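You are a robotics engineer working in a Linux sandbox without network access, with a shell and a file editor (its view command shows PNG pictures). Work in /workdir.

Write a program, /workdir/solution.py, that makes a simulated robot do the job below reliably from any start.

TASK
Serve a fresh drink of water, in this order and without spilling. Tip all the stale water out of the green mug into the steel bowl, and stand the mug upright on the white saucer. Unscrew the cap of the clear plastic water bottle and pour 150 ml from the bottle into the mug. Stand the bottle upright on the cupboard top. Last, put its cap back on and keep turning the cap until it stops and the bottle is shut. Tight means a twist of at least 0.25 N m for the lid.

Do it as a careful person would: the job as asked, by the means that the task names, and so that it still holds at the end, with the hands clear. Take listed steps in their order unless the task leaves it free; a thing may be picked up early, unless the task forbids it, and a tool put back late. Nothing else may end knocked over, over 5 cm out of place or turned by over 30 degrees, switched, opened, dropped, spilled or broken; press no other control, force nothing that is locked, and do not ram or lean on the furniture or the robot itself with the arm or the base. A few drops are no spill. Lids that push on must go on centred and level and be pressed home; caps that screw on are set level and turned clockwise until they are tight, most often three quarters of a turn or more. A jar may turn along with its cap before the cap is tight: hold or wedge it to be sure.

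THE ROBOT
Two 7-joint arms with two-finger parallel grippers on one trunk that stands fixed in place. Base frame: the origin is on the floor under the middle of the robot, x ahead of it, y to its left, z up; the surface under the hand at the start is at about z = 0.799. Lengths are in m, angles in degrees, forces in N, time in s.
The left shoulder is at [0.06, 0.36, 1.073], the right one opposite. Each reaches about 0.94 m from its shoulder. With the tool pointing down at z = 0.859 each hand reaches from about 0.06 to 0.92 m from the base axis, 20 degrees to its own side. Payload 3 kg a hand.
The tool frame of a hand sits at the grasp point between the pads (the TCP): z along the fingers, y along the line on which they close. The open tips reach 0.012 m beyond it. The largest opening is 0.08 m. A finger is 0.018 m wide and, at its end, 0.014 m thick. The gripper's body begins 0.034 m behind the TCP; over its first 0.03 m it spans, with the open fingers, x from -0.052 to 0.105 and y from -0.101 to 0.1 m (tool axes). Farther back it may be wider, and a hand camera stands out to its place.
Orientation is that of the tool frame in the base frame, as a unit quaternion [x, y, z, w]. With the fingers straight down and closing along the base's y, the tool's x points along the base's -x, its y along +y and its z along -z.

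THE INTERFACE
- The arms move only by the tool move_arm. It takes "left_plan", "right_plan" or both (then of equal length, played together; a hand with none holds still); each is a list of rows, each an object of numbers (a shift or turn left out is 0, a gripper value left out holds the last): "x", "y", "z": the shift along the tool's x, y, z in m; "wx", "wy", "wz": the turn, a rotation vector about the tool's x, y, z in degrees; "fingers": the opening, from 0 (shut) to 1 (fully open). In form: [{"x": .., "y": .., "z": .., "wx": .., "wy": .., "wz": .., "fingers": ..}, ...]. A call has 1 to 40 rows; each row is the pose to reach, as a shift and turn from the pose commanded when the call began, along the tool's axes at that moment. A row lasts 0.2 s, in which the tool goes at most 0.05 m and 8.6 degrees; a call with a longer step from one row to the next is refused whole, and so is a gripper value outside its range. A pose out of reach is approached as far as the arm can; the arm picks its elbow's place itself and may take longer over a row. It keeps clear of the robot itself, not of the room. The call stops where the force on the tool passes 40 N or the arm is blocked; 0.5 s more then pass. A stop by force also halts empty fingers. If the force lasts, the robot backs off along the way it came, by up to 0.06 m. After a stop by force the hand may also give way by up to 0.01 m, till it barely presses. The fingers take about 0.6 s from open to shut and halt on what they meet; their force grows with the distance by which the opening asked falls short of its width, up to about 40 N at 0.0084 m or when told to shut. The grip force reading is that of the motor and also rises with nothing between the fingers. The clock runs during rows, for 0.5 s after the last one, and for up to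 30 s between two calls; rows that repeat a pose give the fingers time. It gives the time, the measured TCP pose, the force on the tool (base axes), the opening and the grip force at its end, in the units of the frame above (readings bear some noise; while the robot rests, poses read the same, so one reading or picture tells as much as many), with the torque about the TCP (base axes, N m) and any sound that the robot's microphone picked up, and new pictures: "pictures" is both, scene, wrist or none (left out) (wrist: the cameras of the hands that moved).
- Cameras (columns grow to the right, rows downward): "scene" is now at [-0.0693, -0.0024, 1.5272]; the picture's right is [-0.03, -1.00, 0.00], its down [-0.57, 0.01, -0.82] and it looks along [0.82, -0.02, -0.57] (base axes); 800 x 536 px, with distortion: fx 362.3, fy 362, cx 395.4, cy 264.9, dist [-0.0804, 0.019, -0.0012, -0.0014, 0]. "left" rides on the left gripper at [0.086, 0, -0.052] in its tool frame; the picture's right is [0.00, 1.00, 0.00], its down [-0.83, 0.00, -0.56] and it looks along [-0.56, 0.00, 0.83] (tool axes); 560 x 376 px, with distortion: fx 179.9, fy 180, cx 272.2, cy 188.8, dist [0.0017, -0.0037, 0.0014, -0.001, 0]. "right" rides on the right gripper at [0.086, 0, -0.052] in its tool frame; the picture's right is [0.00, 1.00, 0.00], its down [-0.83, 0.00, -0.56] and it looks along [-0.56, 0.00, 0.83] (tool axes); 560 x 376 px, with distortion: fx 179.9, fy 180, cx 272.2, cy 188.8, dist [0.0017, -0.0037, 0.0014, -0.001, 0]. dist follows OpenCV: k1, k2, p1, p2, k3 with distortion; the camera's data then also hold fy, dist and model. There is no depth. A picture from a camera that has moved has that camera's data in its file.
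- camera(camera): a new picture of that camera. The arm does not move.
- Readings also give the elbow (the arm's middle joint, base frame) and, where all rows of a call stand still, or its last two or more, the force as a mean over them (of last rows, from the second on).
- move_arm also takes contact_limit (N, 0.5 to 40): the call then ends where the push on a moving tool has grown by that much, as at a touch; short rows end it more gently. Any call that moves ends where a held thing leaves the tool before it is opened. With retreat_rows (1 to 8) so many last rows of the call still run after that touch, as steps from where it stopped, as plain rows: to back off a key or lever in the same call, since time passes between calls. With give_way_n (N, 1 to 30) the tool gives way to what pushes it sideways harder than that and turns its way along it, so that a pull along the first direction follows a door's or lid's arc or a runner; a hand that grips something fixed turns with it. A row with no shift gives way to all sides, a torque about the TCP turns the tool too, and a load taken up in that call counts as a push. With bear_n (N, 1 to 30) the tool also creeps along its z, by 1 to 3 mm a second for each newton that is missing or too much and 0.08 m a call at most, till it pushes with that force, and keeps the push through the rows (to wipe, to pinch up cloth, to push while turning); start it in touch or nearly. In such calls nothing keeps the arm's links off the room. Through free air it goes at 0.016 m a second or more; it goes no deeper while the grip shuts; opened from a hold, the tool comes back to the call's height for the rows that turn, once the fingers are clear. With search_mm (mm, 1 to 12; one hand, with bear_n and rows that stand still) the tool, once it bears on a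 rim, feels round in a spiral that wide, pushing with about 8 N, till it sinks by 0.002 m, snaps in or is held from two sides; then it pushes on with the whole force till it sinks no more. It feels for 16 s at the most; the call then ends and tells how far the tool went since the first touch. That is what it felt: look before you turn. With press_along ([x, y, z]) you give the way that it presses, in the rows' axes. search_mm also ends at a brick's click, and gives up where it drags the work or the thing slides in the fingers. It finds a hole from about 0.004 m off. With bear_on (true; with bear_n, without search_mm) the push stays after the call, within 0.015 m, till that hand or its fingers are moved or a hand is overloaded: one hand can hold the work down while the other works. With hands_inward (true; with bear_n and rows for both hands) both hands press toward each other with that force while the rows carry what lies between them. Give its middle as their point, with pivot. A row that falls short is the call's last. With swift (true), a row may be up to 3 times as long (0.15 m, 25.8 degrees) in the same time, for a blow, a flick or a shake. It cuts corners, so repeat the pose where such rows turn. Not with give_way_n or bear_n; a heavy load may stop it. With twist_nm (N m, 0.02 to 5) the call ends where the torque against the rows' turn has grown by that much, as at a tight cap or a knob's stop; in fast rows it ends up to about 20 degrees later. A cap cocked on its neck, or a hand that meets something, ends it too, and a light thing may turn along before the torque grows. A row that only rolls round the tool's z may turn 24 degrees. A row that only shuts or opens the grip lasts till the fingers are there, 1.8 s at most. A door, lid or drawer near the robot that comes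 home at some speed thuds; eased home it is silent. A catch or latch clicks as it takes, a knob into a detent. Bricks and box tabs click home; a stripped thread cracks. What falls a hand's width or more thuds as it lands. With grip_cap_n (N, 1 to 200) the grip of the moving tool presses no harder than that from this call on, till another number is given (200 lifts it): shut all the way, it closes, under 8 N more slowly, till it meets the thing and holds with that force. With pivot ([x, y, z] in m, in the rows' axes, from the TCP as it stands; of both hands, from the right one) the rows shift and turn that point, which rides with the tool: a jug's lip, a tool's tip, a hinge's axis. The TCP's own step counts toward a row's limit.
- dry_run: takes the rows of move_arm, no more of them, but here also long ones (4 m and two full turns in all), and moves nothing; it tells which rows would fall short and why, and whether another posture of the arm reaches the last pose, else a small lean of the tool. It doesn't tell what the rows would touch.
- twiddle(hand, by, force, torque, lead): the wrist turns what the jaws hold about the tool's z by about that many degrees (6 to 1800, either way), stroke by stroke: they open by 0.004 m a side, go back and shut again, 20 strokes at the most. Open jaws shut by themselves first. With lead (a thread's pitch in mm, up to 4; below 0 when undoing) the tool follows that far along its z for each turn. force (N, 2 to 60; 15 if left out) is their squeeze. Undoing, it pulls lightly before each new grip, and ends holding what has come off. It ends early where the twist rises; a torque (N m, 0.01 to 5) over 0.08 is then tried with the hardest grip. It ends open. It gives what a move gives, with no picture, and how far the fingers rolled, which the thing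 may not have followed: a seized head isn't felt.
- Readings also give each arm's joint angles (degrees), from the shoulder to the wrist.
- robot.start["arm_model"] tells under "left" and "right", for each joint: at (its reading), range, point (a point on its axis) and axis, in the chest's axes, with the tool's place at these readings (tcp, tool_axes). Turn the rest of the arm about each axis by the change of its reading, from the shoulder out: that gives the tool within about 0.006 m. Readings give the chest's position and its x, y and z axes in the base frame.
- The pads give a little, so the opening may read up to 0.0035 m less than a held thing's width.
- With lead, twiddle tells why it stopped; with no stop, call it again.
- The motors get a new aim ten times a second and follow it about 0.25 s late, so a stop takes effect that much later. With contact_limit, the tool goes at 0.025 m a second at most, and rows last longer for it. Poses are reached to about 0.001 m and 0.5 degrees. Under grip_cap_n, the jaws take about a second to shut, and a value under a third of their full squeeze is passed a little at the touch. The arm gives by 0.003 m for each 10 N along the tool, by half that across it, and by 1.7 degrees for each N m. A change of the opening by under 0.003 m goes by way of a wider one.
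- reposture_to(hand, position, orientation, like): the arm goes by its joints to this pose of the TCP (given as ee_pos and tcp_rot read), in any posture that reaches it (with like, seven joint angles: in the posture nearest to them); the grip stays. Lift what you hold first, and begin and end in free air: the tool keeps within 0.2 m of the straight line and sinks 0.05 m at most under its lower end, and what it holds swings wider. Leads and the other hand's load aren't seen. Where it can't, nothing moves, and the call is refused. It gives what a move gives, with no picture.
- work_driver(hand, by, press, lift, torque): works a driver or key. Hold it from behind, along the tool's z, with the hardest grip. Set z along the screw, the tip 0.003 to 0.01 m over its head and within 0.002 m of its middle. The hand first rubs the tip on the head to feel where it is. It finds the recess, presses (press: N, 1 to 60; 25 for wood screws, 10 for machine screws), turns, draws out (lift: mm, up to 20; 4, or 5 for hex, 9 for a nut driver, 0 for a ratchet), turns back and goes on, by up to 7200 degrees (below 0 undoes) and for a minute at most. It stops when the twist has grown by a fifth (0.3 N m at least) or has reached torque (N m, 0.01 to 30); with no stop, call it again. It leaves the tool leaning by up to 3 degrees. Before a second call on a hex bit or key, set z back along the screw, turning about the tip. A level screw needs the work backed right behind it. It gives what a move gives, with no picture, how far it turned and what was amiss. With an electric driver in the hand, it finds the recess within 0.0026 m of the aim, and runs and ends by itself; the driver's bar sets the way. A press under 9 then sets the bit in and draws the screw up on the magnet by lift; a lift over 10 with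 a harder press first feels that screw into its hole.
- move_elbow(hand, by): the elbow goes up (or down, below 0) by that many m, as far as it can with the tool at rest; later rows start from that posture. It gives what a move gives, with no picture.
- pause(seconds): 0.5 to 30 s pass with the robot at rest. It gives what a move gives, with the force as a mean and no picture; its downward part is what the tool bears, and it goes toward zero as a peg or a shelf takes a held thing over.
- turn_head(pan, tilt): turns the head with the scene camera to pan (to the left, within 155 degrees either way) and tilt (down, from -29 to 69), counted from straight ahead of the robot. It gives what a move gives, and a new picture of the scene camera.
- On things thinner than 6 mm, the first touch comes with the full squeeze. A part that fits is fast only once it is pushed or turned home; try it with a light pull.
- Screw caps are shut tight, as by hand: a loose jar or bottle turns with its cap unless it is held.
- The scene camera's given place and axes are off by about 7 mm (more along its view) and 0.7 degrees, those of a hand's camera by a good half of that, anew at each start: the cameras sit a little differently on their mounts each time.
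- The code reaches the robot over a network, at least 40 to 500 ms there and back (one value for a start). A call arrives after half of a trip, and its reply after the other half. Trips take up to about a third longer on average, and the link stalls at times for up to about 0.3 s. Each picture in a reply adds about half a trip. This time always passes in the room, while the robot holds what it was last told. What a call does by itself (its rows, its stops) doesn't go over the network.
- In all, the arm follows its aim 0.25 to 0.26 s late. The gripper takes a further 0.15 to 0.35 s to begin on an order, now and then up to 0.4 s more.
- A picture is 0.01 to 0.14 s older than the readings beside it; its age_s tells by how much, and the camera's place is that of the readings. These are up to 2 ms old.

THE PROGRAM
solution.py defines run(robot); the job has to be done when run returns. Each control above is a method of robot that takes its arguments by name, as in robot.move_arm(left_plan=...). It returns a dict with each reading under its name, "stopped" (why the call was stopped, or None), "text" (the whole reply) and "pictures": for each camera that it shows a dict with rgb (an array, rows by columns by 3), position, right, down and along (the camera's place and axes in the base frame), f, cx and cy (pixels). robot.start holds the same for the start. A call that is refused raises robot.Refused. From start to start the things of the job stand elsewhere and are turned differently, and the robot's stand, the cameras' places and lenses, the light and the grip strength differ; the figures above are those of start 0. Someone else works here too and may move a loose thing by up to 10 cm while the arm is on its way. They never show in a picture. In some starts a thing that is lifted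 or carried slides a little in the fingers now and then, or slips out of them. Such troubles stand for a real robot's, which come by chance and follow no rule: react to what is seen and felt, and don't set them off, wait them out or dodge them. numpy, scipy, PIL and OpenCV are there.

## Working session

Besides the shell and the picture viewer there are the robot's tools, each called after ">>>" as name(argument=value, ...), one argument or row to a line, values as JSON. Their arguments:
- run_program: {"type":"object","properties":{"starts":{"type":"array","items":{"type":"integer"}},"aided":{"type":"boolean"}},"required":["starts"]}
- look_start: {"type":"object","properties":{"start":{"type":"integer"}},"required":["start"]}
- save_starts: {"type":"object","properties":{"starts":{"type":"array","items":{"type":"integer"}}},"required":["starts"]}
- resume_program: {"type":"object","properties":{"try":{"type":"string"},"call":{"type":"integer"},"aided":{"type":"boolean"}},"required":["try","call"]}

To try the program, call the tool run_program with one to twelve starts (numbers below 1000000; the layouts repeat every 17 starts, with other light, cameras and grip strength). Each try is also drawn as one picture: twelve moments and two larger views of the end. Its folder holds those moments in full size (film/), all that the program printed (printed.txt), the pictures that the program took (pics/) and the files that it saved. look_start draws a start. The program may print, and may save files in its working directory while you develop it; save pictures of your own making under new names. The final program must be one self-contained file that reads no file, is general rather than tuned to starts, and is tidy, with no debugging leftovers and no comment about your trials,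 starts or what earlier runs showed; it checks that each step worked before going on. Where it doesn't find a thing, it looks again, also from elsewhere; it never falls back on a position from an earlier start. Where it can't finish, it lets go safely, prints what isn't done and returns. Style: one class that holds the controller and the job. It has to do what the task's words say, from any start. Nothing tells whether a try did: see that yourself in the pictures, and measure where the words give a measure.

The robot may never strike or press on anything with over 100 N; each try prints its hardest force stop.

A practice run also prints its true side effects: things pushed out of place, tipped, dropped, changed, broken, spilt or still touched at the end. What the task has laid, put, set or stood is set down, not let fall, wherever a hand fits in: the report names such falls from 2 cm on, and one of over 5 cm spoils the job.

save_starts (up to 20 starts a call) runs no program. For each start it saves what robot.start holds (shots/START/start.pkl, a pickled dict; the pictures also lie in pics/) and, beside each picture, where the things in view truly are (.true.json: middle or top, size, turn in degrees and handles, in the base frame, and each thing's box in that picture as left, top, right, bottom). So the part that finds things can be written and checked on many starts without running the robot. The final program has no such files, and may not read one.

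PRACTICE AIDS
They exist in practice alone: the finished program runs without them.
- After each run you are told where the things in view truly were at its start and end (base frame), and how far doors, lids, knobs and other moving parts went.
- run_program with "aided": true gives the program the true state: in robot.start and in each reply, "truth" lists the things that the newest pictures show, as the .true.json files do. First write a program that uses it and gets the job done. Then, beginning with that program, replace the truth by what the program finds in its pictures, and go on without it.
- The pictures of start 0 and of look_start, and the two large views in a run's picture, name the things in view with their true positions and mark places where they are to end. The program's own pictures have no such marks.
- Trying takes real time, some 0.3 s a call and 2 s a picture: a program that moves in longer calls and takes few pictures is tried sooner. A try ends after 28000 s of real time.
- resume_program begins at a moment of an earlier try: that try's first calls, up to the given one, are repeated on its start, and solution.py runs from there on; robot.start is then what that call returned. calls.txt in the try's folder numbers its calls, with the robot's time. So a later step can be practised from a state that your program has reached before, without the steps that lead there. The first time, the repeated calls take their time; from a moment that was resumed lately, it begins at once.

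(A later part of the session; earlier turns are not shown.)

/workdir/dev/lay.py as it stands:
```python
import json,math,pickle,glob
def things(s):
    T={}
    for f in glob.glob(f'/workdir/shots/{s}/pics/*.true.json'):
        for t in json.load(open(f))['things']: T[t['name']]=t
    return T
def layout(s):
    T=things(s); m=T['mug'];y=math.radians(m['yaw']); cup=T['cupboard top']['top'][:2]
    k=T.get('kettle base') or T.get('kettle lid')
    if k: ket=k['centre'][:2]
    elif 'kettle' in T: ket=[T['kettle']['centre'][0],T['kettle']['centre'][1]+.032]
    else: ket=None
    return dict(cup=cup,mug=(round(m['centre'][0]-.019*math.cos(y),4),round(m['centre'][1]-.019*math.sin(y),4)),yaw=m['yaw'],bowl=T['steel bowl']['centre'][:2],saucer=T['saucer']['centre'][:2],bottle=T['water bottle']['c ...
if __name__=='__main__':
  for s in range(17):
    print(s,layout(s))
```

```bash
cd /workdir/dev; sed -n 780,1112p job.py
```

```text
                    return pinch
            costs[np.linalg.norm((places - places[k]) * (1, 1, 1, 0.001), axis=1) < 0.035] = np.inf
        return None

    def restage_mug(self, pinch):
        self.take(pinch, 0.006)
        self.lift(pinch.hand)
        self.carry(pinch.hand, [[frame(self.place_of(pinch.onward[-1], pinch)) @ self.holds[pinch.hand].grip]])
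        self.set_down(pinch.hand)
        self.let_go(pinch.hand)
        self.look([pinch.hand], 'mug')

    def take_mug(self):
        """Get the mug's body into a hand, turning the mug first if need be; gives that hand."""
        for hand in ('right', 'left'):
            plan = self.plan_mug_grip(hand, 1.2)
            pinch = None if plan else self.plan_restaging(hand)
            if pinch:
                self.restage_mug(pinch)
                if pinch.hand != hand:
                    self.watch(pinch.hand, self.places['mug'])
                plan = self.plan_mug_grip(hand, 3)
                if not plan:
                    raise RuntimeError('the mug still cannot be gripped from the side')
            if plan:
                self.take(plan, 0.078)
                self.lift(hand)
                return hand
        raise RuntimeError('there is no room to grip the mug')

    def empty_mug(self, hand):
        """Tip the mug far over above the bowl, and check by its weight that nothing is left."""
        self.look([OTHER[hand]])
        pour = self.carry_to(hand, 'bowl', self.mug_pours)
        self.follow(hand, pour[1:7])
        self.follow(hand, pour[7:], rate=12)
        weights = [self.weigh(hand, 3)]
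        while len(weights) < 2 or weights[-1] < weights[-2] - 0.25:
            weights.append(self.weigh(hand, 3))
        self.follow(hand, pour[-2::-1])
        self.mug_emptied = True

    def mug_is_on_saucer(self):
        return np.linalg.norm(self.places['mug'][:2] - self.places['saucer'][:2]) < 0.02

    def serve_mug(self):
        hand = self.take_mug()
        if not self.mug_emptied:
            self.empty_mug(hand)
            self.watch(OTHER[hand], self.places['saucer'])
        descent = self.carry_to(hand, 'saucer', self.saucer_paths)
        self.follow(hand, [shift(z=0.025) @ descent[-1]])
        self.set_down(hand, WELL)
        self.let_go(hand)
        if not (self.look(OTHER, 'mug') and self.mug_is_on_saucer()):
            raise RuntimeError('the mug does not stand on the saucer')
        self.rise(hand)

    # ------------------------------------------------------------ the bottle

    def bottle_costs(self, places):
        """How well the left hand can grip the bottle at these places and headings."""
        gaps = self.approach_gap(places, BOTTLE_GRIP, 0.08, 'bottle')
        swings = wrap(bearing(places[:, :2] - self.shoulder('left')) - places[:, 3])
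        return np.where(gaps > 0.008, self.crowding(gaps) + ((swings - 25) / 70) ** 2, np.inf)

    def work_places(self):
        """Places where the left hand can hold the bottle and the right reaches its cap, best first."""
        bottle = self.places['bottle']
        spots, room = self.spots('bottle')
        spots, room = np.vstack([bottle[:2], spots]), np.r_[0.03, room]
        headings = np.arange(-70, 1, 10.0)
        places = np.array([(*spot, 0, heading) for spot in spots for heading in headings])
        reach = np.linalg.norm(places[:, :2] - self.shoulder('right'), axis=1)
        costs = self.bottle_costs(places) + np.repeat(self.crowding(room - 0.015), len(headings)) \
            + 30 * np.maximum(reach - 0.73, 0) + np.linalg.norm(places[:, :2] - bottle[:2], axis=1) \
            + 2 * (places[:, 1] < self.places['mug'][1])
        costs[reach > 0.778] = np.inf
        return [places[k] for k in np.argsort(costs)[:12:3] if costs[k] < np.inf]

    def bottle_pours(self, hand, hold):
        """Paths of the bottle from upright before the mug to level with its lip over the mug."""
        mug = self.places['mug'][:2]
        for swing in (35, 20, 50, 5):
            heading = bearing(mug - self.shoulder(hand)) - swing
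            yield self.tipping(hold, mug - 0.013 * toward(heading + 90), heading, 1, np.arange(0, 91, 5), sweep=0.14)

    def plan_bottle_grip(self):
        """A grip on the bottle for the left hand, with the place to open it at."""
        def planner(place, work):
            there = self.route('left', hold, place + LIFT, work + LIFT)
            onward = self.route('left', hold, work + LIFT, self.place_of(pour[0], hold))
            if there is None or onward is None:
                return None
            path = [*there, frame(work) @ hold.grip, *onward, *pour]
            plan = self.plan_take('left', 'bottle', BOTTLE_GRIP, 0.08, place[3], path)
            if plan:
                plan.work = work
            return plan

        hold = self.hold(BOTTLE_GRIP, 0.06, 'bottle')
        pour = next(self.bottle_pours('left', hold))
        places = np.stack(np.broadcast_arrays(*self.places['bottle'][:3], np.arange(-90, 41, 10.0)), 1)
        options = [(cost + 0.1 * rank, place, work) for rank, work in enumerate(self.work_places())
                   for cost, place in zip(self.bottle_costs(places), places)]
        plan = self.cheapest(planner, options, 10)
        if plan is None:
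            raise RuntimeError('there is no room to grip the bottle')
        return plan

    def stand_bottle(self, place):
        """Stand the bottle at that place, let it settle, and hold it there."""
        self.put_down('left', place)
        self.grip('left', 0.08)
        self.holds['left'] = self.hold(BOTTLE_GRIP)
        self.move('left', [frame(self.places['bottle']) @ BOTTLE_GRIP], speed=0.05)
        self.close('left', 'bottle', 0.06)

    def hold_bottle(self):
        """Have the left hand hold the bottle, standing where the right reaches its cap."""
        if self.carried('bottle'):
            return
        self.watch('right', (self.places['bottle'] + self.places['mug']) / 2)
        plan = self.plan_bottle_grip()
        self.take(plan, 0.06)
        if np.linalg.norm(plan.work[:2] - plan.place[:2]) > 0.001:
            self.lift('left')
            self.stand_bottle(plan.work)

    def come_down(self, place, turning=0):
        """Bring the right hand to a place over the bottle, in a posture that lets it turn that far."""
        hold = self.holds['right']
        self.rise('right')
        entry = frame(self.overhead('right', hold, place)) @ hold.grip
        poses = [frame(place - (0, 0, 0.03, angle)) @ hold.grip for angle in range(0, turning + 1, 90)]
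        joints, strain = self.best_posture('right', [entry, *poses], ['bottle'])
        if strain == np.inf:
            raise RuntimeError('the right hand does not reach the top of the bottle')
        self.reposture('right', entry, joints)
        self.travel('right', place)

    def grip_cap(self):
        """Close the right hand on the cap of the held bottle."""
        place = np.r_[self.places['bottle'][:3], 45] + CAP_SEAT
        self.holds['right'] = self.hold(CAP_GRIP, 0.06)
        self.come_down(place + (0, 0, 0.035, 0))
        seen = self.bottle_top()
        if seen is None:
            raise RuntimeError('the cap is not to be seen on the bottle')
        place[:2] = (place[:2] + seen) / 2
        self.follow('right', [frame(place + LIFT) @ CAP_GRIP])
        self.move('right', [frame(place) @ CAP_GRIP], speed=0.025, contact_limit=5)
        if abs(self.grip('right', 0) - 0.031) > 0.003:
            raise RuntimeError('the fingers did not close on the cap')

    def unscrew(self):
        """Take the cap off the bottle and keep it in the right hand."""
        self.hold_bottle()
        self.grip_cap()
        self.cap = 'loose'
        for _ in range(3):
            reply = self.call('twiddle', hand='right', by=-720, force=40, lead=-3, torque=2)
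            parting = self.place('right')
            if 'come off' in (reply['stopped'] or '') and self.lift_cap():
                self.opened = SimpleNamespace(cap=parting, bottle=self.places['bottle'], neck=self.bottle_top())
                return
        raise RuntimeError('the cap does not come off')

    def lift_cap(self):
        """Pull the gripped cap up gently; whether it came free of the bottle."""
        pose = self.pose('right')
        if self.move('right', [shift(z=0.03) @ pose], speed=0.015, contact_limit=8):
            self.cap, self.holds['right'] = 'off', self.hold(CAP_GRIP, 0.031, 'cap')
            self.check_load('right')
            return True
        self.cap, self.holds['right'] = 'loose', self.hold(CAP_GRIP, 0.06)
        self.move('right', [pose], speed=0.01)
        return False

    def pour(self, path, full):
        """Tilt on along the path in steps, weighing the bottle after each, until the drink is poured."""
        before, tilt, step, doubt = self.poured, 72.5, 2.5, 0.0
        for _ in range(20):
            self.follow('left', [path[round(min((tilt + step) / 90, 1) * (len(path) - 1))]], rate=5, speed=0.03)
            self.weigh('left', 5)
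            gain, tilt = max(self.lean('left') - tilt, 0) * ML_PER_DEGREE, max(self.lean('left'), tilt)
            expected, doubt = self.poured + gain, doubt + (0.4 * gain + 1) ** 2
            seconds = 4 if expected < DRINK_ML - 50 else 12 if expected < DRINK_ML - 20 else 30
            weighed = before + (full - self.weigh('left', seconds)) / NEWTON_PER_ML
            trust = doubt / (doubt + WEIGHING_ML ** 2 / seconds)
            self.poured, doubt = expected + trust * (weighed - expected), doubt * (1 - trust)
            missing = DRINK_ML - DRIBBLE_ML - self.poured
            if missing < 3 or tilt > 89:
                break
            step = min(missing, 0.6 * missing + 6, 50) / ML_PER_DEGREE

    def fill_mug(self):
        """Pour the drink, and stand the bottle where it was."""
        self.hold_bottle()
        self.watch('right', self.places['mug'])
        self.look(['right'], 'mug')
        self.lift('left')
        full = (self.weigh('left', 30) + self.weigh('left', 30)) / 2
        for _ in range(3):
            path = self.carry_to('left', 'mug', self.bottle_pours)
            self.follow('left', path[1:14], rate=20)
            ready = self.undisturbed('left', 'mug')
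            if ready and self.mug_is_on_saucer():
                self.pour(self.spread(path, 1, 0.05), full)
            self.follow('left', path[13::-1], rate=20)
            if ready:
                break
        self.stand_bottle(self.places['bottle'])

    def seat_cap(self, place):
        """Lower the cap on to the neck, feeling for it if it stays on the rim; whether it sits."""
        self.follow('right', [frame(place + (0, 0, 0.01, 0)) @ CAP_GRIP], speed=0.05)
        self.move('right', [frame(place - (0, 0, 0.008, 0)) @ CAP_GRIP], speed=0.01, contact_limit=4)
        if self.place('right')[2] > place[2] + 0.002:
            self.call('move_arm', right_plan=[{}] * 5, bear_n=8, search_mm=6)
        return abs(self.place('right')[2] - place[2] + 0.002) < 0.004

    def replace_cap(self):
        """Set the cap on the bottle and turn it into the thread without letting go."""
        if not self.carried('cap'):
            raise RuntimeError('the cap is lost')
        self.hold_bottle()
        opened = self.opened
        place = opened.cap + (self.places['bottle'] - opened.bottle) * (1, 1, 0, 0)
        self.come_down(place + (0, 0, 0.03, 0), 270)
        neck = self.bottle_top()
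        if neck is not None and opened.neck is not None:
            place[:2] = opened.cap[:2] + neck - opened.neck
        if self.seat_cap(place):
            self.start_thread()
        if not self.lift_cap():
            self.turn_tight()

    def start_thread(self):
        """Turn the seated cap while pressing it down; turn it back if it jams early."""
        start = self.pose('right')
        for quarter in range(3):
            rows = [{'wz': 10.0 * k} for k in range(1, 10)]
            if self.call('move_arm', right_plan=rows, bear_n=6, twist_nm=0.3)['stopped']:
                if quarter == 0:
                    self.move('right', [start])
                return

    def turn_tight(self):
        """Turn the gripped cap until it stops at the twist asked for."""
        for _ in range(2):
            reply = self.call('twiddle', hand='right', by=720, force=30, lead=3, torque=TIGHT_NM)
            if 'rose to the torque' in (reply['stopped'] or ''):
                self.cap = 'tight'
                return
        raise RuntimeError('the cap does not become tight')

    def tighten(self):
        self.hold_bottle()
        self.grip_cap()
        self.turn_tight()

    # --------------------------------------------------------------- the job

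    def free_hand(self, hand):
        """Put down what the hand holds, unless it is the cap of the open bottle, and raise the hand."""
        hold = self.holds[hand]
        if hold.name in ('mug', 'bottle'):
            if self.place(hand)[2] > 0.01:
                self.level(hand)
                self.put_down(hand, self.places[hold.name] - (0, 0, 0, hold.heading))
            elif self.place(hand)[2] > 0.002:
                self.set_down(hand)
        if self.is_low(hand) and not (hold.name == 'cap' and self.lift_cap()):
            self.let_go(hand)
        self.rise(hand)

    def level(self, hand):
        """Bring a tilted load upright, clear of what it was held over."""
        if self.lean(hand) > 5:
            upright = frame(self.place(hand)) @ self.holds[hand].grip
            upright[:3, 3] = self.pose(hand)[:3, 3] + (0, 0, 0.03)
            self.follow(hand, [upright])

    def next_step(self):
        mug_stands = self.mug_emptied and self.mug_is_on_saucer()
        if mug_stands and self.poured < DRINK_ML - 12:
            return self.fill_mug if self.cap == 'off' else self.unscrew
        if self.cap != 'tight':
            return self.replace_cap if self.cap == 'off' else self.tighten
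        if any(map(self.is_low, OTHER)):
            return self.clear_hands
        return None if mug_stands else self.serve_mug

    def clear_hands(self):
        """Free both hands and survey the cupboard top with them, each time from other places."""
        *lookout, self.aside = next(self.lookouts)
        for hand in ('right', 'left'):
            self.free_hand(hand)
            self.watch(hand, lookout)
        self.survey()

    def do_job(self):
        for _ in range(ATTEMPTS):
            try:
                self.clear_hands()
                for step in itertools.islice(iter(self.next_step, None), 12):
                    step()
                if self.next_step() is None:
                    return
            except RuntimeError as trouble:
                print('Trouble:', trouble)
        self.give_up()

    def give_up(self):
        for hand in ('right', 'left'):
            try:
                self.free_hand(hand)
                if self.holds[hand].name:
                    self.put_down(hand, self.place(hand))
                    self.let_go(hand)
                    self.rise(hand)
            except RuntimeError as trouble:
                print('Trouble:', trouble)
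        undone = {'the mug is not emptied': not self.mug_emptied,
                  'the mug is not on the saucer': not (self.overview and self.mug_is_on_saucer()),
                  'the drink is not poured': self.poured < DRINK_ML - 12,
                  'the bottle is not shut': self.cap != 'tight'}
        print('Not done:', '; '.join(what for what, so in undone.items() if so) or 'the last check')


def run(robot):
    Waiter(robot).do_job()
```

```bash
cd /workdir/dev; cat sight1.py; cat build.py; cat aid.py; cat x2.py
```

```text
    # ----------------------------------------------------------------- sight

    def snap(self, camera, loads=True):
        """A new view: the camera's true place, and maps of what each pixel looks like."""
        picture = self.call('camera', camera=camera)['pictures'][camera]
        rgb = picture['rgb'].astype(np.float32) + 2
        view = SimpleNamespace(camera=camera, lens=picture, position=np.array(picture['position']),
                               axes=np.array([picture['right'], picture['down'], picture['along']]),
                               clear=np.full(rgb.shape[:2], np.inf, np.float32))
        if camera not in self.mounts:
            self.mounts[camera] = self.mount_error(view) if camera in OTHER else np.zeros(3)
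        view.position += self.mounts[camera] @ view.axes
        view.clear = self.free_sight(view, loads)
        if camera not in self.woods:
            top = (0.8, 0.03, TABLE) + lattice((0.15, 0.28, 0), 0.01)[:, :, 0]
            self.woods[camera] = np.nanmedian(self.sample(view, rgb, top), (0, 1))
        red, light, blue = np.moveaxis(rgb / self.woods[camera] * np.float32([1.17, 1, 0.8]), -1, 0)
        red, blue = np.log(red / light), np.log(blue / light)
        tint = (-red - 0.6 * blue) * ramp(red, 0.15, 0.03)
        green = ramp(tint, 0.1, 0.45)
        plain = ramp(red - blue, 0.3, 0.1) * (1 - green)
        view.maps = dict(green=green, plain=plain, mug=green - plain, ink=ramp(tint, 0.05, 0.25),
                         red=ramp(red + blue, 0.5, 0.8),
                         dark=ramp(light, 0.65, 0.35) * plain, wood=ramp(np.hypot(red - 0.16, blue + 0.24), 0.2, 0.1),
                         yellow=ramp(np.minimum(red, 0) - blue, 0.15, 0.7))
        return view

    def free_sight(self, view, loads):
        """How far the camera sees at every fourth pixel before the robot, or a load, is in the way."""
        centres, radii = (np.concatenate(parts) for parts in zip(*(self.body(hand, loads) for hand in OTHER)))
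        centres = (centres - view.position) @ view.axes.T
        lens = view.lens
        rows, columns = np.mgrid[:lens['rgb'].shape[0]:4, :lens['rgb'].shape[1]:4]
        rays = np.dstack([(columns - lens['cx']) / lens['f'], (rows - lens['cy']) / lens['fy'], np.ones(rows.shape)])
        rays /= np.linalg.norm(rays, axis=-1, keepdims=True)
        along, tangents = rays @ centres.T, (centres ** 2).sum(1) - radii ** 2
        hit = (along > 0) & (along ** 2 > tangents) & (tangents > 0)
        return (np.where(hit, along, np.inf).min(-1) * rays[..., 2]).astype(np.float32)

    @staticmethod
    def sample(view, image, points):
        """The image's values at a table of points in the room; NaN where they are out of sight."""
        x, y, z = np.moveaxis(((points - view.position) @ view.axes.T).astype(np.float32), -1, 0)
        z = np.maximum(z, 0.001)
        x, y, lens = x / z, y / z, view.lens
        k1, k2, p1, p2 = map(float, lens['dist'][:4])
        square = np.minimum(x * x + y * y, 4)
        radial = 1 + square * (k1 + square * k2)
        columns = float(lens['cx']) + float(lens['f']) * (x * radial + 2 * p1 * x * y + p2 * (square + 2 * x * x))
        rows = float(lens['cy']) + float(lens['fy']) * (y * radial + 2 * p2 * x * y + p1 * (square + 2 * y * y))
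        values = cv2.remap(image, columns, rows, cv2.INTER_LINEAR)
        values[cv2.remap(view.clear, columns / 4, rows / 4, cv2.INTER_NEAREST) < z] = np.nan
        return values

    def mount_error(self, view):
        """How far a hand's camera sits from its given place, by where it sees the open pads."""
        def rate(offsets, step):
            shades = []
            for way in (max(step, 0.0007), -max(step, 0.0007)):
                across = points + way * inward
                seen = np.c_[np.vstack([across, across * (-1, 1)]), np.full(2 * len(across), PAD_DEPTH)]
                shades.append(self.sample(view, shade, view.position + (seen - offsets[:, None]) @ view.axes))
            return np.sqrt(np.maximum(shades[0] - shades[1], 0)).mean(1)

        edges = np.roll(PAD, -1, 0) - PAD
        points = np.vstack([PAD + share * edges for share in np.linspace(0.15, 0.85, 6)])
        inward = np.tile(edges[:, ::-1] * (-1, 1) / np.linalg.norm(edges, axis=1)[:, None], (6, 1))
        shade = -np.log(view.lens['rgb'].mean(2, dtype=np.float32) + 10)
        return climb(rate, np.zeros(3), (0.015,) * 3, 0.0015)

    @staticmethod
    def outline(mark, gap):
        """A material, and pairs of points round an upright axis: one on that material, one just off it.

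        A row holds the pair's angle from the side that faces the camera (degrees, plus a
        share of the angle to the silhouette), then the radius and height of either point.
        """
        ring = range(0, 360, 10)
        if mark in RIMS:
            material, radius, height = RIMS[mark]
            return material, [(angle, 0, radius - gap, height, radius + gap, height) for angle in ring]
        if mark == 'mug':
            rim = [(angle, 0, 0.0383 + gap, 0.0955, 0.0383 - gap, 0.0955) for angle in ring]
            sides = [(0, side, 0.039 - gap, height, 0.039 + gap, height)
                     for side in (-1, 1) for height in np.linspace(0.015, 0.085, 9)]
            foot = [(0, share, 0.038 - gap, 0.002 + gap, 0.038 + gap, 0.002 - gap) for share in np.linspace(-0.7, 0.7, 10)]
            return 'mug', rim + sides + foot
        if mark in ('label', 'label top'):
            edges = [(0.111, 1), (0.111, -1)] + [(0.063, -1)] * (mark == 'label')
            return 'ink', [(0, share, 0.0315, height, 0.0315, height + way * (gap + 0.002))
                           for share in np.linspace(-0.8, 0.8, 13) for height, way in edges]
        if mark == 'neck':
            return 'yellow', [(angle, 0, 0.0145, 0.197, 0.0145 + way * (gap + 0.002), 0.197)
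                              for angle in ring for way in (-1, 1)]
        inner, outer = 0.0155 - gap, 0.0155 + gap
        top = [(180, share, inner, 0.2155 - gap / 2, outer, 0.2155 + gap / 2) for share in np.linspace(-0.9, 0.9, 9)]
        sides = [(0, side, inner, height, outer, height) for side in (-1, 1) for height in (0.204, 0.208, 0.212)]
        skirt = [(0, share, inner, 0.205, outer, 0.194 - gap) for share in np.linspace(-0.6, 0.6, 5)]
        return 'yellow', top + sides + skirt

    def mark(self, view, name):
        """The part of a thing by which this view finds it."""
        if name != 'bottle':
            return name
        return 'label' if view.position[2] < TABLE + 0.22 else 'neck' if self.cap == 'off' else 'cap'

    def contrasts(self, view, mark, feet, step):
        """For each foot point, the contrast along the outline of a thing that stands there."""
        rays = view.position - feet
        pixel = np.linalg.norm(rays.mean(0) - (0, 0, 0.1)) / view.lens['f']
        material, rows = self.outline(mark, max(step, 1.5 * pixel))
        rows, image = np.array(rows), view.maps[material]
        if mark in THIN:
            image = maximum_filter(image, 1 + 2 * min(int(0.5 * step / pixel + 0.3), 5))
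        distances = np.maximum(np.hypot(rays[:, :1], rays[:, 1:2]), 0.001)
        silhouettes = np.degrees(np.arccos(np.minimum(rows[:, 2::2].mean(1) / distances, 1)))
        ways = toward(bearing(rays)[:, None] + rows[:, 0] + rows[:, 1] * silhouettes)
        on, off = (self.sample(view, image, feet[:, None] + np.dstack([ways * radius[:, None], height + 0 * distances]))
                   for radius, height in (rows[:, 2:4].T, rows[:, 4:].T))
        return on - off

    def fits(self, view, mark, feet, step):
        contrasts = self.contrasts(view, mark, feet, step)
        return np.nansum(contrasts, 1) / np.maximum(np.isfinite(contrasts).sum(1), contrasts.shape[1] / 2)

    def in_sight(self, view, name):
        """Whether the view, from above, shows the place where the thing was last."""
        shown = np.isfinite(self.contrasts(view, self.mark(view, name), self.foot(name)[None], 0))
        return shown.mean() > 0.6 and view.position[2] > TABLE + 0.22

    def foot(self, name):
        return self.places[name][:3] + (0, 0, TABLE)

    def refine(self, view, mark, foot, reach):
        """The foot point within reach at which the mark fits best; None if it fits nowhere."""
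        foot = climb(lambda feet, step: self.fits(view, mark, feet, step), foot, reach, 0.001 if mark in THIN else 0.002)
        return foot if self.fits(view, mark, foot[None], 0.001)[0] > LEAST_FIT[mark] else None

    @staticmethod
    def blur(view, point):
        """By how much this view may misplace what it sees at a point."""
        return 0.012 if view.camera == 'scene' else 0.007 * np.linalg.norm(point - view.position)

    def sightings(self, name, views, centre, reach):
        """Where the views together put the thing: each view that sees it there, with its own foot point."""
        feet = centre + lattice((*reach, 0), 0.005)[:, :, 0]
        votes = 0.15 * np.exp(-np.linalg.norm(feet - centre, axis=-1) / 0.03)
        for view in views:
            fits = self.fits(view, self.mark(view, name), feet.reshape(-1, 3), 0.005).reshape(votes.shape)
            cells = 1 + 2 * round(self.blur(view, centre) / 0.005)
            votes += 0.1 * fits + maximum_filter(np.maximum(fits, 0), cells)
        foot = feet.reshape(-1, 3)[votes.argmax()]
        seen = [(view, self.refine(view, self.mark(view, name), foot,
                                   (0.006 + 2 * self.blur(view, foot)) * np.array([1, 1, 0]))) for view in views]
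        return [(view, foot) for view, foot in seen if foot is not None]

    def fuse(self, name, seen):
        """The x and y that suit all sightings, and their covariance."""
        sureness, total = np.zeros((2, 2)), np.zeros(2)
        for view, foot in seen:
            point = foot + (0, 0, np.mean(self.outline(self.mark(view, name), 0)[1], 0)[3])
            ray = (point - view.position) / np.linalg.norm(point - view.position)
            weight = (np.eye(2) - 0.95 * np.outer(ray[:2], ray[:2])) / self.blur(view, point) ** 2
            sureness, total = sureness + weight, total + weight @ foot[:2]
        return np.linalg.solve(sureness, total), np.linalg.inv(sureness)

    def heading(self, name, seen):
        """Where the thing's handle points; the way it last did if that cannot be seen."""
        material, radii, heights = HANDLES[name]
        _, radius, height = max(SHAPES[name], key=lambda part: part[1] * part[2])
        headings = np.arange(-180, 180, 3.0)
        handles = np.dstack([toward(headings)[:, None] * np.array(radii)[:, None], np.tile(heights, (120, 1))])
        votes = np.cos(np.radians(headings - self.places[name][3])) * (name in self.doubts)
        for view, foot in seen:
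            rays = foot + handles - view.position
            rays /= np.linalg.norm(rays, axis=-1, keepdims=True)
            lines = handles + np.arange(-0.24, 0.24, 0.008)[:, None, None, None] * rays
            on_body = (np.linalg.norm(lines[..., :2], axis=-1) < radius + 0.005) \
                & (np.abs(lines[..., 2] - height / 2) < height / 2 + 0.006)
            shown = self.sample(view, view.maps[material], foot + handles) - 0.1
            votes = votes + np.nansum(shown * ~on_body.any(0), 1)
        return headings[gaussian_filter1d(votes, 1.5, mode='wrap').argmax()]

    def look(self, cameras, wanted=None):
        """Bring the places of the loose things up to date; whether the wanted one was seen.

        What is missing or seems moved is looked for with all cameras, and counts as moved if two agree.
        """
        def in_place():
            return seen and np.linalg.norm(self.fuse(name, seen)[0] - self.places[name][:2]) < 0.02

        views, found = [self.snap(camera) for camera in cameras], False
        for name in LOOSE:
            if self.carried(name) or not (name == wanted or any(self.in_sight(view, name) for view in views)):
                continue
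            seen = self.sightings(name, views, self.foot(name), (0.12, 0.12))
            if not in_place():
                views += [self.snap(camera) for camera in CAMERAS if all(view.camera != camera for view in views)]
                seen = self.sightings(name, views, self.foot(name), (0.12, 0.12))
            if in_place() or len(seen) > 1:
                self.update(name, seen)
                found |= name == wanted
        return found

    def update(self, name, seen):
        """Take over a sighting if it is as good as the last, or shows that the thing has moved."""
        spot, doubt = self.fuse(name, seen)
        place, before = self.places[name], self.doubts.get(name, np.eye(2))
        change = spot - place[:2]
        if np.trace(doubt) < 1.3 * np.trace(before) or change @ np.linalg.solve(doubt + before, change) > 12:
            heading = self.heading(name, seen) if name in HANDLES else place[3]
            self.places[name], self.doubts[name] = np.r_[spot, place[2], heading], doubt

    def seat(self, hand, guess, reach):
        """Where that hand's camera sees its load, counted from where the hold has it; or None."""
        hold, view = self.holds[hand], self.snap(hand, loads=False)
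        inward = hold.grip @ np.linalg.inv(self.pose(hand))
        view.position, view.axes = inward[:3, :3] @ view.position + inward[:3, 3], view.axes @ inward[:3, :3].T
        return self.refine(view, 'mug' if hold.name == 'mug' else 'label top', guess, reach)

    def bottle_top(self):
        """The held bottle's x and y by the right hand's view of its cap or neck; or None."""
        view = self.snap('right', loads=False)
        foot = self.refine(view, self.mark(view, 'bottle'), self.foot('bottle'), (0.008, 0.008, 0))
        return None if foot is None else foot[:2]

    def find_fixtures(self, views):
        """Find the cupboard top's edges, with the wall behind it, and the box that stands there."""
        points = (0.8, -0.1, TABLE) + lattice((0.36, 0.5, 0), 0.004)[:, :, 0]
        wood = np.hstack([self.sample(view, view.maps['wood'], points) for view in views if view.camera in OTHER])
        slope = gaussian_filter1d(np.nansum(wood, 1) / np.maximum(np.isfinite(wood).sum(1), 1), 1.5, order=1)
        near, far = points[slope.argmax(), 0, 0], points[slope.argmin(), 0, 0]
        if far - near < 0.3:
            raise RuntimeError('the cupboard top is not to be seen')
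        self.front = near + 0.026
        self.fixtures = [((near + far) / 2, 0, (far - near) / 2 - 0.008, 0.8, 0, TABLE),
                         (far + 0.51, 0, 0.5, 2, 0, 3), (0, 0, 0, 0, 0.15, 1.6)]
        wrapped = np.array([self.sample(view, view.maps['red'] + view.maps['yellow'], points + (0, 0, 0.09))
                            for view in views])
        box = (wrapped > 0.4).any(0) & ~(wrapped < 0.4).any(0)
        for rows, columns in find_objects(label(binary_opening(binary_closing(box, iterations=3), iterations=6))[0]):
            corners = points[rows, columns, :2].reshape(-1, 2)[[0, -1]]
            self.fixtures += [(*corners.mean(0), *(corners[1] - corners[0]) / 2, 0, TABLE + 0.1),
                              (*corners.mean(0), 0, 0, 0.045, TABLE + 0.125)]

    def is_bare(self, spots, name):
        """Which spots have nothing unknown lying where that thing would stand."""
        disc = SHAPES[name][0][1] * np.c_[RING, np.zeros(10)]
        points = np.c_[spots, np.full(len(spots), TABLE)][:, None] + np.vstack([disc, disc / 2])
        wood = [self.sample(view, view.maps['wood'], points) for view in self.overview.views]
        known = self.gap(points[:, :, None], 0.03, self.overview.blocks[1:]) < 0
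        return ((np.array(wood) > 0.3).any(0) | known).mean(1) > 0.75

    def survey(self):
        """Find everything on the cupboard top."""
        views, self.doubts = [self.snap(camera) for camera in CAMERAS], {}
        for name in SHAPES:
            if name == 'bottle' and self.cap == 'off':
                continue
            seen = self.sightings(name, views, np.array([0.8, 0.08, TABLE]), (0.28, 0.45))
            if len(seen) < 2:
                raise RuntimeError(f'the {name} is not to be seen')
            self.places[name] = np.zeros(4)
            self.update(name, seen)
        self.places['mug'][2] = WELL * self.mug_is_on_saucer()
        self.find_fixtures(views)
        self.overview = SimpleNamespace(views=views, blocks=self.blocks())
import sys
def build(sight='sight0.py', aid=None):
    s=open('/workdir/dev/job.py').read().replace('#SIGHT\n',open('/workdir/dev/'+sight).read())
    if aid: s+='\n\n'+open('/workdir/dev/'+aid).read()
    return s
if __name__=='__main__':
    open('/workdir/solution.py','w').write(build(*sys.argv[1:]))
import pickle, time, sys, traceback
np.set_printoptions(precision=4, suppress=True, linewidth=200)


class Logged:
    def __init__(s, robot):
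        s._r = robot; s._log = open('log.txt', 'w'); s._n = 0; s._t0 = time.time(); s.W = None; s._last = {}; s._tr = {}
    def __getattr__(s, n):
        f = getattr(s._r, n)
        if not callable(f) or n == 'Refused': return f
        def g(**kw):
            names = [fr.name for fr in traceback.extract_stack()[:-1] if fr.name not in ('call', 'move', 'run', 'do_job', 'snap', 'picture', 'follow')][-3:]
            r = f(**kw); s._n += 1; s._last.update(r); L = s._last
            h = kw.get('hand') or ('left' if 'left_plan' in kw else 'right' if 'right_plan' in kw else None)
            line = '%3d w%4.0f t%6.1f %-9s %-45s' % (s._n, time.time() - s._t0, L.get('t', 0), n[:9], '/'.join(names))
            if h: line += ' %s p%s q%s F%s w%.4f' % (h[0], L[h + '_ee_pos'], [round(v) for v in L[h + '_joint angles']], L[h + '_contact_force'], L[h + '_gripper_width'])
            if n == 'pause': line += ' %s L%s R%s' % (kw['seconds'], L.get('left_mean force'), L.get('right_mean force')) + ' lean %.2f est %.1f' % (s.W.lean('left'), s.W.poured)
            if r.get('stopped'): line += ' STOP ' + r['stopped'][:110]
            for t in r['text'].split('\n'):
                if t.startswith(('heard', 'fingers rolled', 'strokes')) or 'went since' in t or 'short' in t or 'fell' in t: line += ' | ' + t[:130]
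            T = r.get('truth') or []
            if isinstance(T, dict): T = T['things']
            for t in T:
                if t['name'] in ('mug', 'water bottle', 'lid', 'saucer', 'steel bowl'):
                    v = (t['centre'], t['yaw'], t['tilt'], {k: x for k, x in t.items() if k not in ('name', 'centre', 'yaw', 'tilt', 'size', 'box', 'handles', 'foot_top_z')})
                    if s._tr.get(t['name']) != v: line += '\n            %s %s' % (t['name'], v); s._tr[t['name']] = v
            s._log.write(line + '\n'); s._log.flush()
            for cam, p in r.get('pictures', {}).items():
                d = dict(p); d['png'] = cv2.imencode('.png', d.pop('rgb'))[1]; d['truth'] = T; d['cam'] = cam; d['where'] = names
                d['read'] = {k: v for k, v in L.items() if k not in ('pictures', 'text', 'truth')}
                d['places'] = {k: v.copy() for k, v in s.W.places.items()}; d['holds'] = {k: dict(vars(v)) for k, v in s.W.holds.items()}
                pickle.dump(d, open('p%03d_%s.pkl' % (s._n, cam), 'wb'))
            return r
        return g


class Checked(Waiter):
    def stand_bottle(self, place):
        if self.poured: self.weigh('left', 30); self.weigh('left', 30); self.weigh('left', 30)
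        super().stand_bottle(place)


def run(robot):
    robot = Logged(robot)
    robot._last.update(robot.start)
    pickle.dump(robot.start, open('start.pkl', 'wb'))
    robot.W = Checked(robot)
    robot.W.do_job()
import numpy as np, cv2, time
from scipy.spatial.transform import Rotation as Rot
FORCES = [200] * 24
def run(robot):
    S = {}; rng = np.random.default_rng(int(time.time() * 1000) % 99999)
    def upd(r):
        S.update(r); T = r.get('truth') or []
        for t in (T['things'] if isinstance(T, dict) else T):
            if t['name'] == 'water bottle': S['b'] = np.array(t['centre']); S['yaw'] = t['yaw']; S['tilt'] = t['tilt']
        return r
    def pose():
        P = np.eye(4); P[:3, 3] = S['left_ee_pos']; P[:3, :3] = Rot.from_quat(S['left_tcp_rot']).as_matrix(); return P
    def target(p, heading, roll=0):
        P = np.eye(4); P[:3, 3] = p
        P[:3, :3] = (Rot.from_euler('z', heading, degrees=True) * Rot.from_euler('x', -roll, degrees=True) * Rot.from_euler('y', 90, degrees=True) * Rot.from_euler('z', 180, degrees=True)).as_matrix(); return P
    def go(P, **kw):
        D = np.linalg.inv(pose()) @ P; w = Rot.from_matrix(D[:3, :3]).as_rotvec(degrees=True)
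        n = int(max(np.linalg.norm(D[:3, 3]) / 0.015, np.linalg.norm(w) / 8)) + 1
        return upd(robot.move_arm(left_plan=[dict(zip(('x', 'y', 'z', 'wx', 'wy', 'wz'), (np.r_[D[:3, 3], w] * k / n).tolist())) for k in range(1, n + 1)], **kw))
    def rel(): return ((np.linalg.inv(pose()) @ np.r_[S['b'], 1])[:3] * 1000).round().tolist()
    def show(tag):
        upd(robot.pause(seconds=0.5)); print('   ', tag, rel(), S['b'].tolist(), S['yaw'], S['tilt'], S['left_mean force'], S['left_gripper_width'])
    upd(robot.pause(seconds=0.5))
    upd(robot.move_arm(right_plan=[{'z': -0.02 * k, 'fingers': 0.8} for k in range(1, 6)]))
    upd(robot.reposture_to(hand='right', position=[0.65, -0.35, 1.2], orientation=S['right_tcp_rot']))
    upd(robot.move_arm(left_plan=[{'fingers': 1}]))
    for i, F in enumerate(FORCES):
        h = rng.uniform(-62, -42); p = np.r_[S['b'][:2] - 0.001 * np.array([np.cos(np.radians(h)), np.sin(np.radians(h))]), 0.87]
        go(target(p, h))
        r = upd(robot.move_arm(left_plan=[{'fingers': 0}], grip_cap_n=F)); w0 = S['left_gripper_width']
        q = np.r_[0.64, 0.09, 0.93]
        go(target(q, h)); go(target(q, h, 50)); upd(robot.pause(seconds=3)); go(target(q, h))
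        go(target(q - (0, 0, 0.05), h)); go(target(q - (0, 0, 0.07), h), contact_limit=3); w1 = S['left_gripper_width']; b = S['b'].copy(); g = S['left_grip_force']
        upd(robot.move_arm(left_plan=[{'fingers': 1}])); d = np.linalg.norm(S['b'] - b)
        print(i, F, g, w0, w1, 'moved %.0f' % (d * 1000), rel(), [l for l in r['text'].split('\n') if l.startswith('heard')])
        if S['tilt'] > 10: return
        if d > 0.005:
            show('stuck'); cv2.imwrite('stuck%d.png' % i, robot.camera(camera='left')['pictures']['left']['rgb'][..., ::-1])
            P = pose(); side = -np.sign(rel()[1])
            def sh(x=0, y=0, z=0): D = np.eye(4); D[:3, 3] = x, y, z; return P @ D
            for tag, D in (('down', dict(x=-0.008)), ('ahead', dict(z=0.008)), ('up', dict(x=0.006))):
                go(sh(**D), contact_limit=15); show(tag); go(sh(y=-0.005 * side)); show('probe'); go(P)
                if abs(rel()[1]) < 9 and tag != 'x': pass
```

```bash
cd /workdir; ls runs | tail -8; cat runs/012_start47/printed.txt | cut -c1-200 | head -80; cat dev/fake.py | head -120
```

```text
010_start45
010_start46
010_start47
010_start48
010_start49
010_start50
011_start47
012_start47
0 200 51.2 0.0585 0.0585 moved 2 [36.0, -1.0, -1.0] []
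1 200 49.4 0.0589 0.0583 moved 10 [36.0, 9.0, -1.0] []
    stuck [36.0, 9.0, -1.0] [0.632, 0.086, 0.906] 22.0 0 [-1.22, -0.45, 1.6] 0.08
    down [44.0, 8.0, 0.0] [0.633, 0.086, 0.906] 22.0 0 [-0.14, 0.38, 0.32] 0.08
    probe [36.0, 2.0, -1.0] [0.633, 0.086, 0.906] 22.0 0 [0.05, 0.04, 0.09] 0.08
    ahead [36.0, 8.0, -2.0] [0.636, 0.081, 0.906] 22.0 0 [-0.2, 0.1, 0.16] 0.08
    probe [36.0, 4.0, 5.0] [0.636, 0.081, 0.906] 22.0 0 [0.25, -0.11, -0.11] 0.08
    up [30.0, 8.0, 5.0] [0.636, 0.081, 0.906] 22.0 0 [0.23, 0.16, -0.07] 0.08
    probe [36.0, 3.0, 5.0] [0.636, 0.081, 0.906] 22.0 0 [0.15, 0.3, -0.12] 0.08
2 200 52.4 0.0577 0.0577 moved 2 [35.0, -1.0, -0.0] []
3 200 51.7 0.0579 0.0574 moved 2 [36.0, 0.0, -0.0] []
4 200 52.8 0.0582 0.0582 moved 1 [36.0, -0.0, 1.0] []
5 200 52.6 0.0573 0.0572 moved 1 [36.0, -0.0, 2.0] []
6 200 52.3 0.0568 0.0568 moved 2 [36.0, -1.0, 1.0] []
7 200 53.1 0.0571 0.0571 moved 1 [36.0, -0.0, 2.0] []
8 200 52.8 0.057 0.0562 moved 1 [-5.0, -0.0, -2.0] []
9 200 52.6 0.0563 0.0563 moved 1 [36.0, -1.0, 1.0] []
10 200 50.1 0.0566 0.0564 moved 1 [36.0, -0.0, 2.0] []
11 200 51.7 0.0567 0.0561 moved 1 [36.0, 0.0, 3.0] []
12 200 50.4 0.057 0.0568 moved 1 [36.0, -0.0, -0.0] []
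13 200 52.8 0.056 0.056 moved 1 [36.0, -0.0, 3.0] []
14 200 52.3 0.0578 0.0574 moved 11 [37.0, 10.0, -2.0] []
    stuck [37.0, 9.0, -2.0] [0.631, 0.087, 0.907] 29.0 0 [-0.56, -0.31, 0.17] 0.0802
    down [44.0, 9.0, -2.0] [0.632, 0.087, 0.906] 28.0 0 [-0.09, -0.08, -0.11] 0.0802
    probe [36.0, 3.0, -1.0] [0.632, 0.087, 0.906] 28.0 0 [0.15, 0.18, 0.27] 0.0802
    ahead [35.0, 8.0, -2.0] [0.635, 0.081, 0.906] 28.0 0 [-0.35, 0.52, 0.46] 0.0802
    probe [36.0, 4.0, 5.0] [0.635, 0.081, 0.906] 28.0 0 [0.01, -0.04, 0.11] 0.0802
    up [30.0, 9.0, 4.0] [0.635, 0.081, 0.906] 28.0 0 [-0.47, -0.23, 0.45] 0.0802
    probe [36.0, 4.0, 5.0] [0.635, 0.081, 0.906] 28.0 0 [0.3, -0.13, 0.22] 0.0802
15 200 49.9 0.0579 0.0574 moved 10 [36.0, 9.0, -2.0] []
    stuck [36.0, 9.0, -3.0] [0.631, 0.086, 0.907] 34.0 0 [-1.35, -0.46, 1.08] 0.0797
    down [37.0, 8.0, -1.0] [0.632, 0.086, 0.907] 33.0 0 [-0.59, -0.71, 0.14] 0.0799
    probe [35.0, 3.0, -3.0] [0.632, 0.086, 0.906] 34.0 0 [-0.06, 0.15, 0.05] 0.0798
    ahead [36.0, 8.0, -2.0] [0.636, 0.081, 0.907] 31.0 0 [-0.39, 0.5, -0.58] 0.0798
    probe [35.0, 3.0, 4.0] [0.636, 0.081, 0.906] 31.0 0 [-0.27, -0.22, 0.18] 0.0798
    up [30.0, 8.0, 5.0] [0.636, 0.081, 0.906] 31.0 0 [0.0, -0.3, 0.07] 0.0798
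    probe [35.0, 3.0, 5.0] [0.636, 0.081, 0.906] 31.0 0 [-0.14, 0.14, 0.03] 0.0798
16 200 52.9 0.0563 0.0563 moved 1 [36.0, -0.0, 1.0] []
17 200 53.6 0.0569 0.0569 moved 1 [37.0, -0.0, 1.0] []
18 200 50.2 0.0569 0.0565 moved 1 [36.0, -0.0, 2.0] []
19 200 53.1 0.0576 0.0576 moved 1 [36.0, 0.0, 2.0] []
20 200 52.8 0.0567 0.0567 moved 1 [36.0, -0.0, 1.0] []
21 200 49.7 0.0577 0.0572 moved 9 [37.0, -9.0, -2.0] []
    stuck [37.0, -9.0, -1.0] [0.646, 0.098, 0.907] 21.0 0 [1.34, 0.84, 0.96] 0.0804
    down [44.0, -10.0, -1.0] [0.646, 0.098, 0.906] 21.0 0 [0.14, 0.19, 0.28] 0.0804
    probe [36.0, -5.0, -2.0] [0.646, 0.098, 0.906] 21.0 0 [-0.01, 0.25, -0.01] 0.0804
    ahead [35.0, -9.0, -2.0] [0.651, 0.093, 0.906] 22.0 0 [-0.41, 0.69, 0.71] 0.0804
    probe [37.0, -5.0, 6.0] [0.651, 0.093, 0.906] 22.0 0 [0.33, -0.08, 0.28] 0.0804
    up [30.0, -9.0, 5.0] [0.651, 0.093, 0.906] 22.0 0 [-0.06, 0.13, 0.08] 0.0804
    probe [36.0, -4.0, 6.0] [0.651, 0.093, 0.906] 22.0 0 [0.15, -0.42, 0.11] 0.0804
22 200 52.2 0.0575 0.0575 moved 1 [37.0, -1.0, 0.0] []
23 200 53.2 0.0575 0.0575 moved 1 [36.0, -0.0, 2.0] []
import sys,pickle,time,math,numpy as np
from build import build
from lay import layout
from scipy.spatial.transform import Rotation
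G={}; exec(compile(build('sight0.py'),'job','exec'),G); globals().update({k:v for k,v in G.items() if not k.startswith('__')})
np.set_printoptions(precision=3,suppress=True,linewidth=200)
RAD=dict(mug=.04,bottle=.033,bowl=.082,saucer=.076)
class Fake:
    class Refused(Exception): pass
    def __init__(s,k,mode,verbose=True):
        s.rng=np.random.default_rng(k); s.start=pickle.load(open(f'/workdir/shots/{k%17}/start.pkl','rb')); s.L=L=layout(k%17); s.v=verbose
        s.obj={n:frame((*L[n],0,L['yaw'] if n=='mug' else 0)) for n in LOOSE}
        s.q={h:np.radians([s.start[h+'_joint angles']]) for h in OTHER}; s.w={h:0.08 for h in OTHER}; s.held={h:None for h in OTHER}
        s.t=0; s.out=0; s.cap='tight'; s.minmargin=99; s.ev=[]; s.maxlift={}; s.mover=None; s.slides=0
        if 'r' in mode: s.shuffle()
        if 'm' in mode: s.mover=s.rng.choice(['mug','bottle','bottle','mug','saucer','bowl'])
        if 's' in mode: s.slides=2
    def fits(s,n,P):
        x,y=s.L['cup']; p=P[:2,3]
        def discs(n,P): return [(P[:2,3],RAD[n])]+([(P[:2,3]+.06*P[:2,0],.017)] if n=='mug' else [])
        if not(x-.21+RAD[n]*.75<p[0]<x+.21-RAD[n]*.75): return False
        oth=[d for m in LOOSE if m!=n for d in discs(m,s.obj[m])]+[(np.array([x+.04,y+.448]),.105),(np.array([x+.04,y+.338]),.025),(np.array([x+.13,y-.06]),.03)]
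        return all(np.linalg.norm(a-b)>r+q+.02 for a,r in discs(n,P) for b,q in oth) and all(np.linalg.norm(np.maximum(abs(a-(x-.08,y-.17))-.07,0))>r+.008 for a,r in discs(n,P))
    def shuffle(s):
        x,y=s.L['cup']; R=dict(mug=((.03,.2),(.1,.36)),bottle=((.025,.1),(.25,.52)),bowl=((.24,.36),(.07,.2)),saucer=((.06,.14),(-.02,.12)))
        for _ in range(3):
            for n in LOOSE:
                for _ in range(50):
                    P=frame((x-.21+s.rng.uniform(*R[n][0]),y+s.rng.uniform(*R[n][1]),0,s.rng.uniform(-180,180)))
                    if s.fits(n,P): s.obj[n]=P; break
    def pose(s,h): return s.W.forward(h,s.q[h])[0][0]
    def reply(s,stopped=None,**kw):
        r=dict(t=s.t,stopped=stopped,text='',pictures={},**kw)
        for h in OTHER:
            P=s.pose(h); r[h+'_ee_pos']=list(P[:3,3]); r[h+'_tcp_rot']=list(Rotation.from_matrix(P[:3,:3]).as_quat()); r[h+'_joint angles']=list(np.degrees(s.q[h][0])); r[h+'_gripper_width']=s.w[h]
            r[h+'_mean force']=[0,0,-(4.1-s.out*.00981)+s.rng.normal(0,.16/kw.get('T',1)**.5) if s.held[h] else 0]
        return r
    def pause(s,seconds): s.t+=seconds; return s.reply(T=seconds)
    def twiddle(s,hand,by,**kw):
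        s.t+=20; P=s.pose(hand)
        if by<0:
            for _ in range(80):
                if s.q[hand][0,6]<np.radians(-190): break
                P=P@turn('z',-5); s.q[hand],ok=s.W.solve(hand,P,s.q[hand],20)
            s.q[hand],ok=s.W.solve(hand,shift(z=0.008)@P,s.q[hand],20); s.cap='off'; return s.reply('it has come off')
        s.w[hand]=0.0475; s.cap='tight'; return s.reply('the twist at the wrist rose to the torque asked for')
    def reposture_to(s,hand,position,orientation,like):
        q0=s.q[hand]; s.q[hand]=np.radians([like]); s.t+=3.4
        Q=q0+np.linspace(0,1,20)[:,None]*(s.q[hand]-q0); T=s.W.forward(hand,Q)[0]
        g=min(s.W.clearance(T,s.W.hold(DOWNWARD)).min(),s.W.gap(*s.W.arm_spheres(hand,Q),s.W.blocks()).min())
        if s.v: print('   repo',hand,np.array(position),np.round(like),'gap %.3f'%g,'zmin %.3f'%T[:,2,3].min())
        if g<0.02: s.ev.append('repo gap %.3f'%g)
        return s.reply()
    def move_arm(s,left_plan=None,right_plan=None,contact_limit=None,**kw):
        h='left' if left_plan else 'right'; plan=left_plan or right_plan; P0=s.pose(h); s.t+=0.7; assert 1<=len(plan)<=40
        prev=P0
        for row in plan:
            D=shift(*(row.get(k,0) for k in 'xyz')); D[:3,:3]=Rotation.from_rotvec([row.get('w'+k,0) for k in 'xyz'],degrees=True).as_matrix(); P=P0@D
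            d=np.linalg.inv(prev)@P; prev=P
            assert np.linalg.norm(d[:3,3])<=0.05 and (np.degrees(Rotation.from_matrix(d[:3,:3]).magnitude())<=8.6 or set(row)=={'wz'})
            s.q[h],ok=s.W.solve(h,P,s.q[h],30); s.t+=0.2
            a=s.W.arms[h]; m=np.degrees(np.minimum(s.q[h]-a.low,a.high-s.q[h])); 
            if m.min()<s.minmargin: s.minmargin=m.min(); s.mj=(h,int(m.argmin())+1,round(s.t))
            if not ok[0]: s.ev.append('short %s t%.0f %s %s'%(h,s.t,P[:3,3],np.degrees(s.q[h][0]).round())); break
            if s.mover and np.linalg.norm(P[:3,3]-s.obj[s.mover][:3,3]-(0,0,.1))<0.22:
                for _ in range(30):
                    Q=shift(*s.rng.uniform(.04,.1)*toward(s.rng.uniform(0,360)))@s.obj[s.mover]
                    if s.fits(s.mover,Q): s.obj[s.mover]=Q; s.ev.append('moved %s %s'%(s.mover,Q[:2,3])); break
                s.mover=None
            if 'fingers' in row:
                f=row['fingers']*0.08
                if f>0.001:
                    s.w[h]=f
                    if s.held[h]:
                        o=s.obj[s.held[h][0]]; lvl=0.006*(np.linalg.norm(o[:2,3]-s.obj['saucer'][:2,3])<.03)
                        if o[2,3]-TABLE>lvl+0.004: s.ev.append('DROP')
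                        s.obj[s.held[h][0]]=frame(np.r_[o[:2,3],lvl,bearing(o[:3,0])]); s.held[h]=None
                else:
                    s.w[h]=0
                    for n in ('mug','bottle'):
                        o=s.obj[n]; r=P[:3,3]-o[:3,3]; rr=np.hypot(*r[:2])
                        if n=='bottle' and rr<0.01 and r[2]>0.2: s.w[h]=0.0305
                        elif rr<0.045 and r[2]<0.13: s.w[h]=0.06 if n=='bottle' else 0.078 if rr<0.015 else 0.006; s.held[h]=(n,np.linalg.inv(P)@o)
                    if s.v: print('   grip',h,s.w[h],P[:3,3],np.degrees(s.q[h][0]).round())
            if s.held[h]:
                n,rel=s.held[h]; o=s.obj[n]=P@rel; tilt=np.degrees(np.arccos(np.clip(o[2,2],-1,1)))
                if s.slides and tilt<1 and o[2,3]>TABLE+.024 and s.rng.random()<0.04:
                    s.slides-=1; z=s.rng.uniform(.005,.024); s.held[h]=(n,rel@shift(z=-z)); s.obj[n]=o@shift(z=-z); s.ev.append('slide %s %.0f'%(n,z*1000))
                if tilt<1: s.maxlift[n]=max(s.maxlift.get(n,0),round(float(o[2,3]-TABLE),2))
                if n=='bottle': s.out=max(s.out,(tilt-77.2)*19)
                lvl=TABLE+(0.006 if np.linalg.norm(o[:2,3]-s.obj['saucer'][:2,3])<0.03 else 0)
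                if contact_limit and o[2,3]<lvl and P[2,3]<P0[2,3]:
                    s.q[h],ok=s.W.solve(h,shift(z=lvl-o[2,3])@P,s.q[h],30); s.obj[n]=s.pose(h)@rel; 
                    if s.v: print('   down',n,s.obj[n][:3,3],'%.0f'%bearing(o[:3,0]),np.degrees(s.q[h][0]).round())
                    return s.reply('touch')
            if h=='right' and s.cap=='off' and contact_limit==4 and P[2,3]<1.023: return s.reply('touch')
            if h=='right' and s.cap=='loose' and contact_limit==8: return s.reply('touch')
        if 'twist_nm' in kw: s.cap='loose'
        return s.reply()
def go(k,mode):
    v='v' in mode; f=Fake(k,mode,v); W=Waiter(f); f.W=W; t=time.time()
    if v: print({n:(o[:2,3],round(bearing(o[:3,0]))) for n,o in f.obj.items()},f.L['cup'])
    G['print']=lambda *a: (v and print(*a),f.ev.append(' '.join(map(str,a))[8:]))
    W.do_job()
    ok=f.cap=='tight' and abs(f.out-147)<10 and np.linalg.norm(f.obj['mug'][:2,3]-f.obj['saucer'][:2,3])<.015 and not any(f.held.values())
    ev=[e for i,e in enumerate(f.ev) if e not in f.ev[:i]]
    print(k,'ok' if ok else 'FAIL','cpu %.0f sim %.0f ml %.0f margin %.0f'%(time.time()-t,f.t,f.out,f.minmargin),list(f.maxlift.values()),len(f.ev),ev[:5],flush=True)
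    return f,W
if __name__=='__main__':
    for k in map(int,sys.argv[2:]): go(k,sys.argv[1])
```

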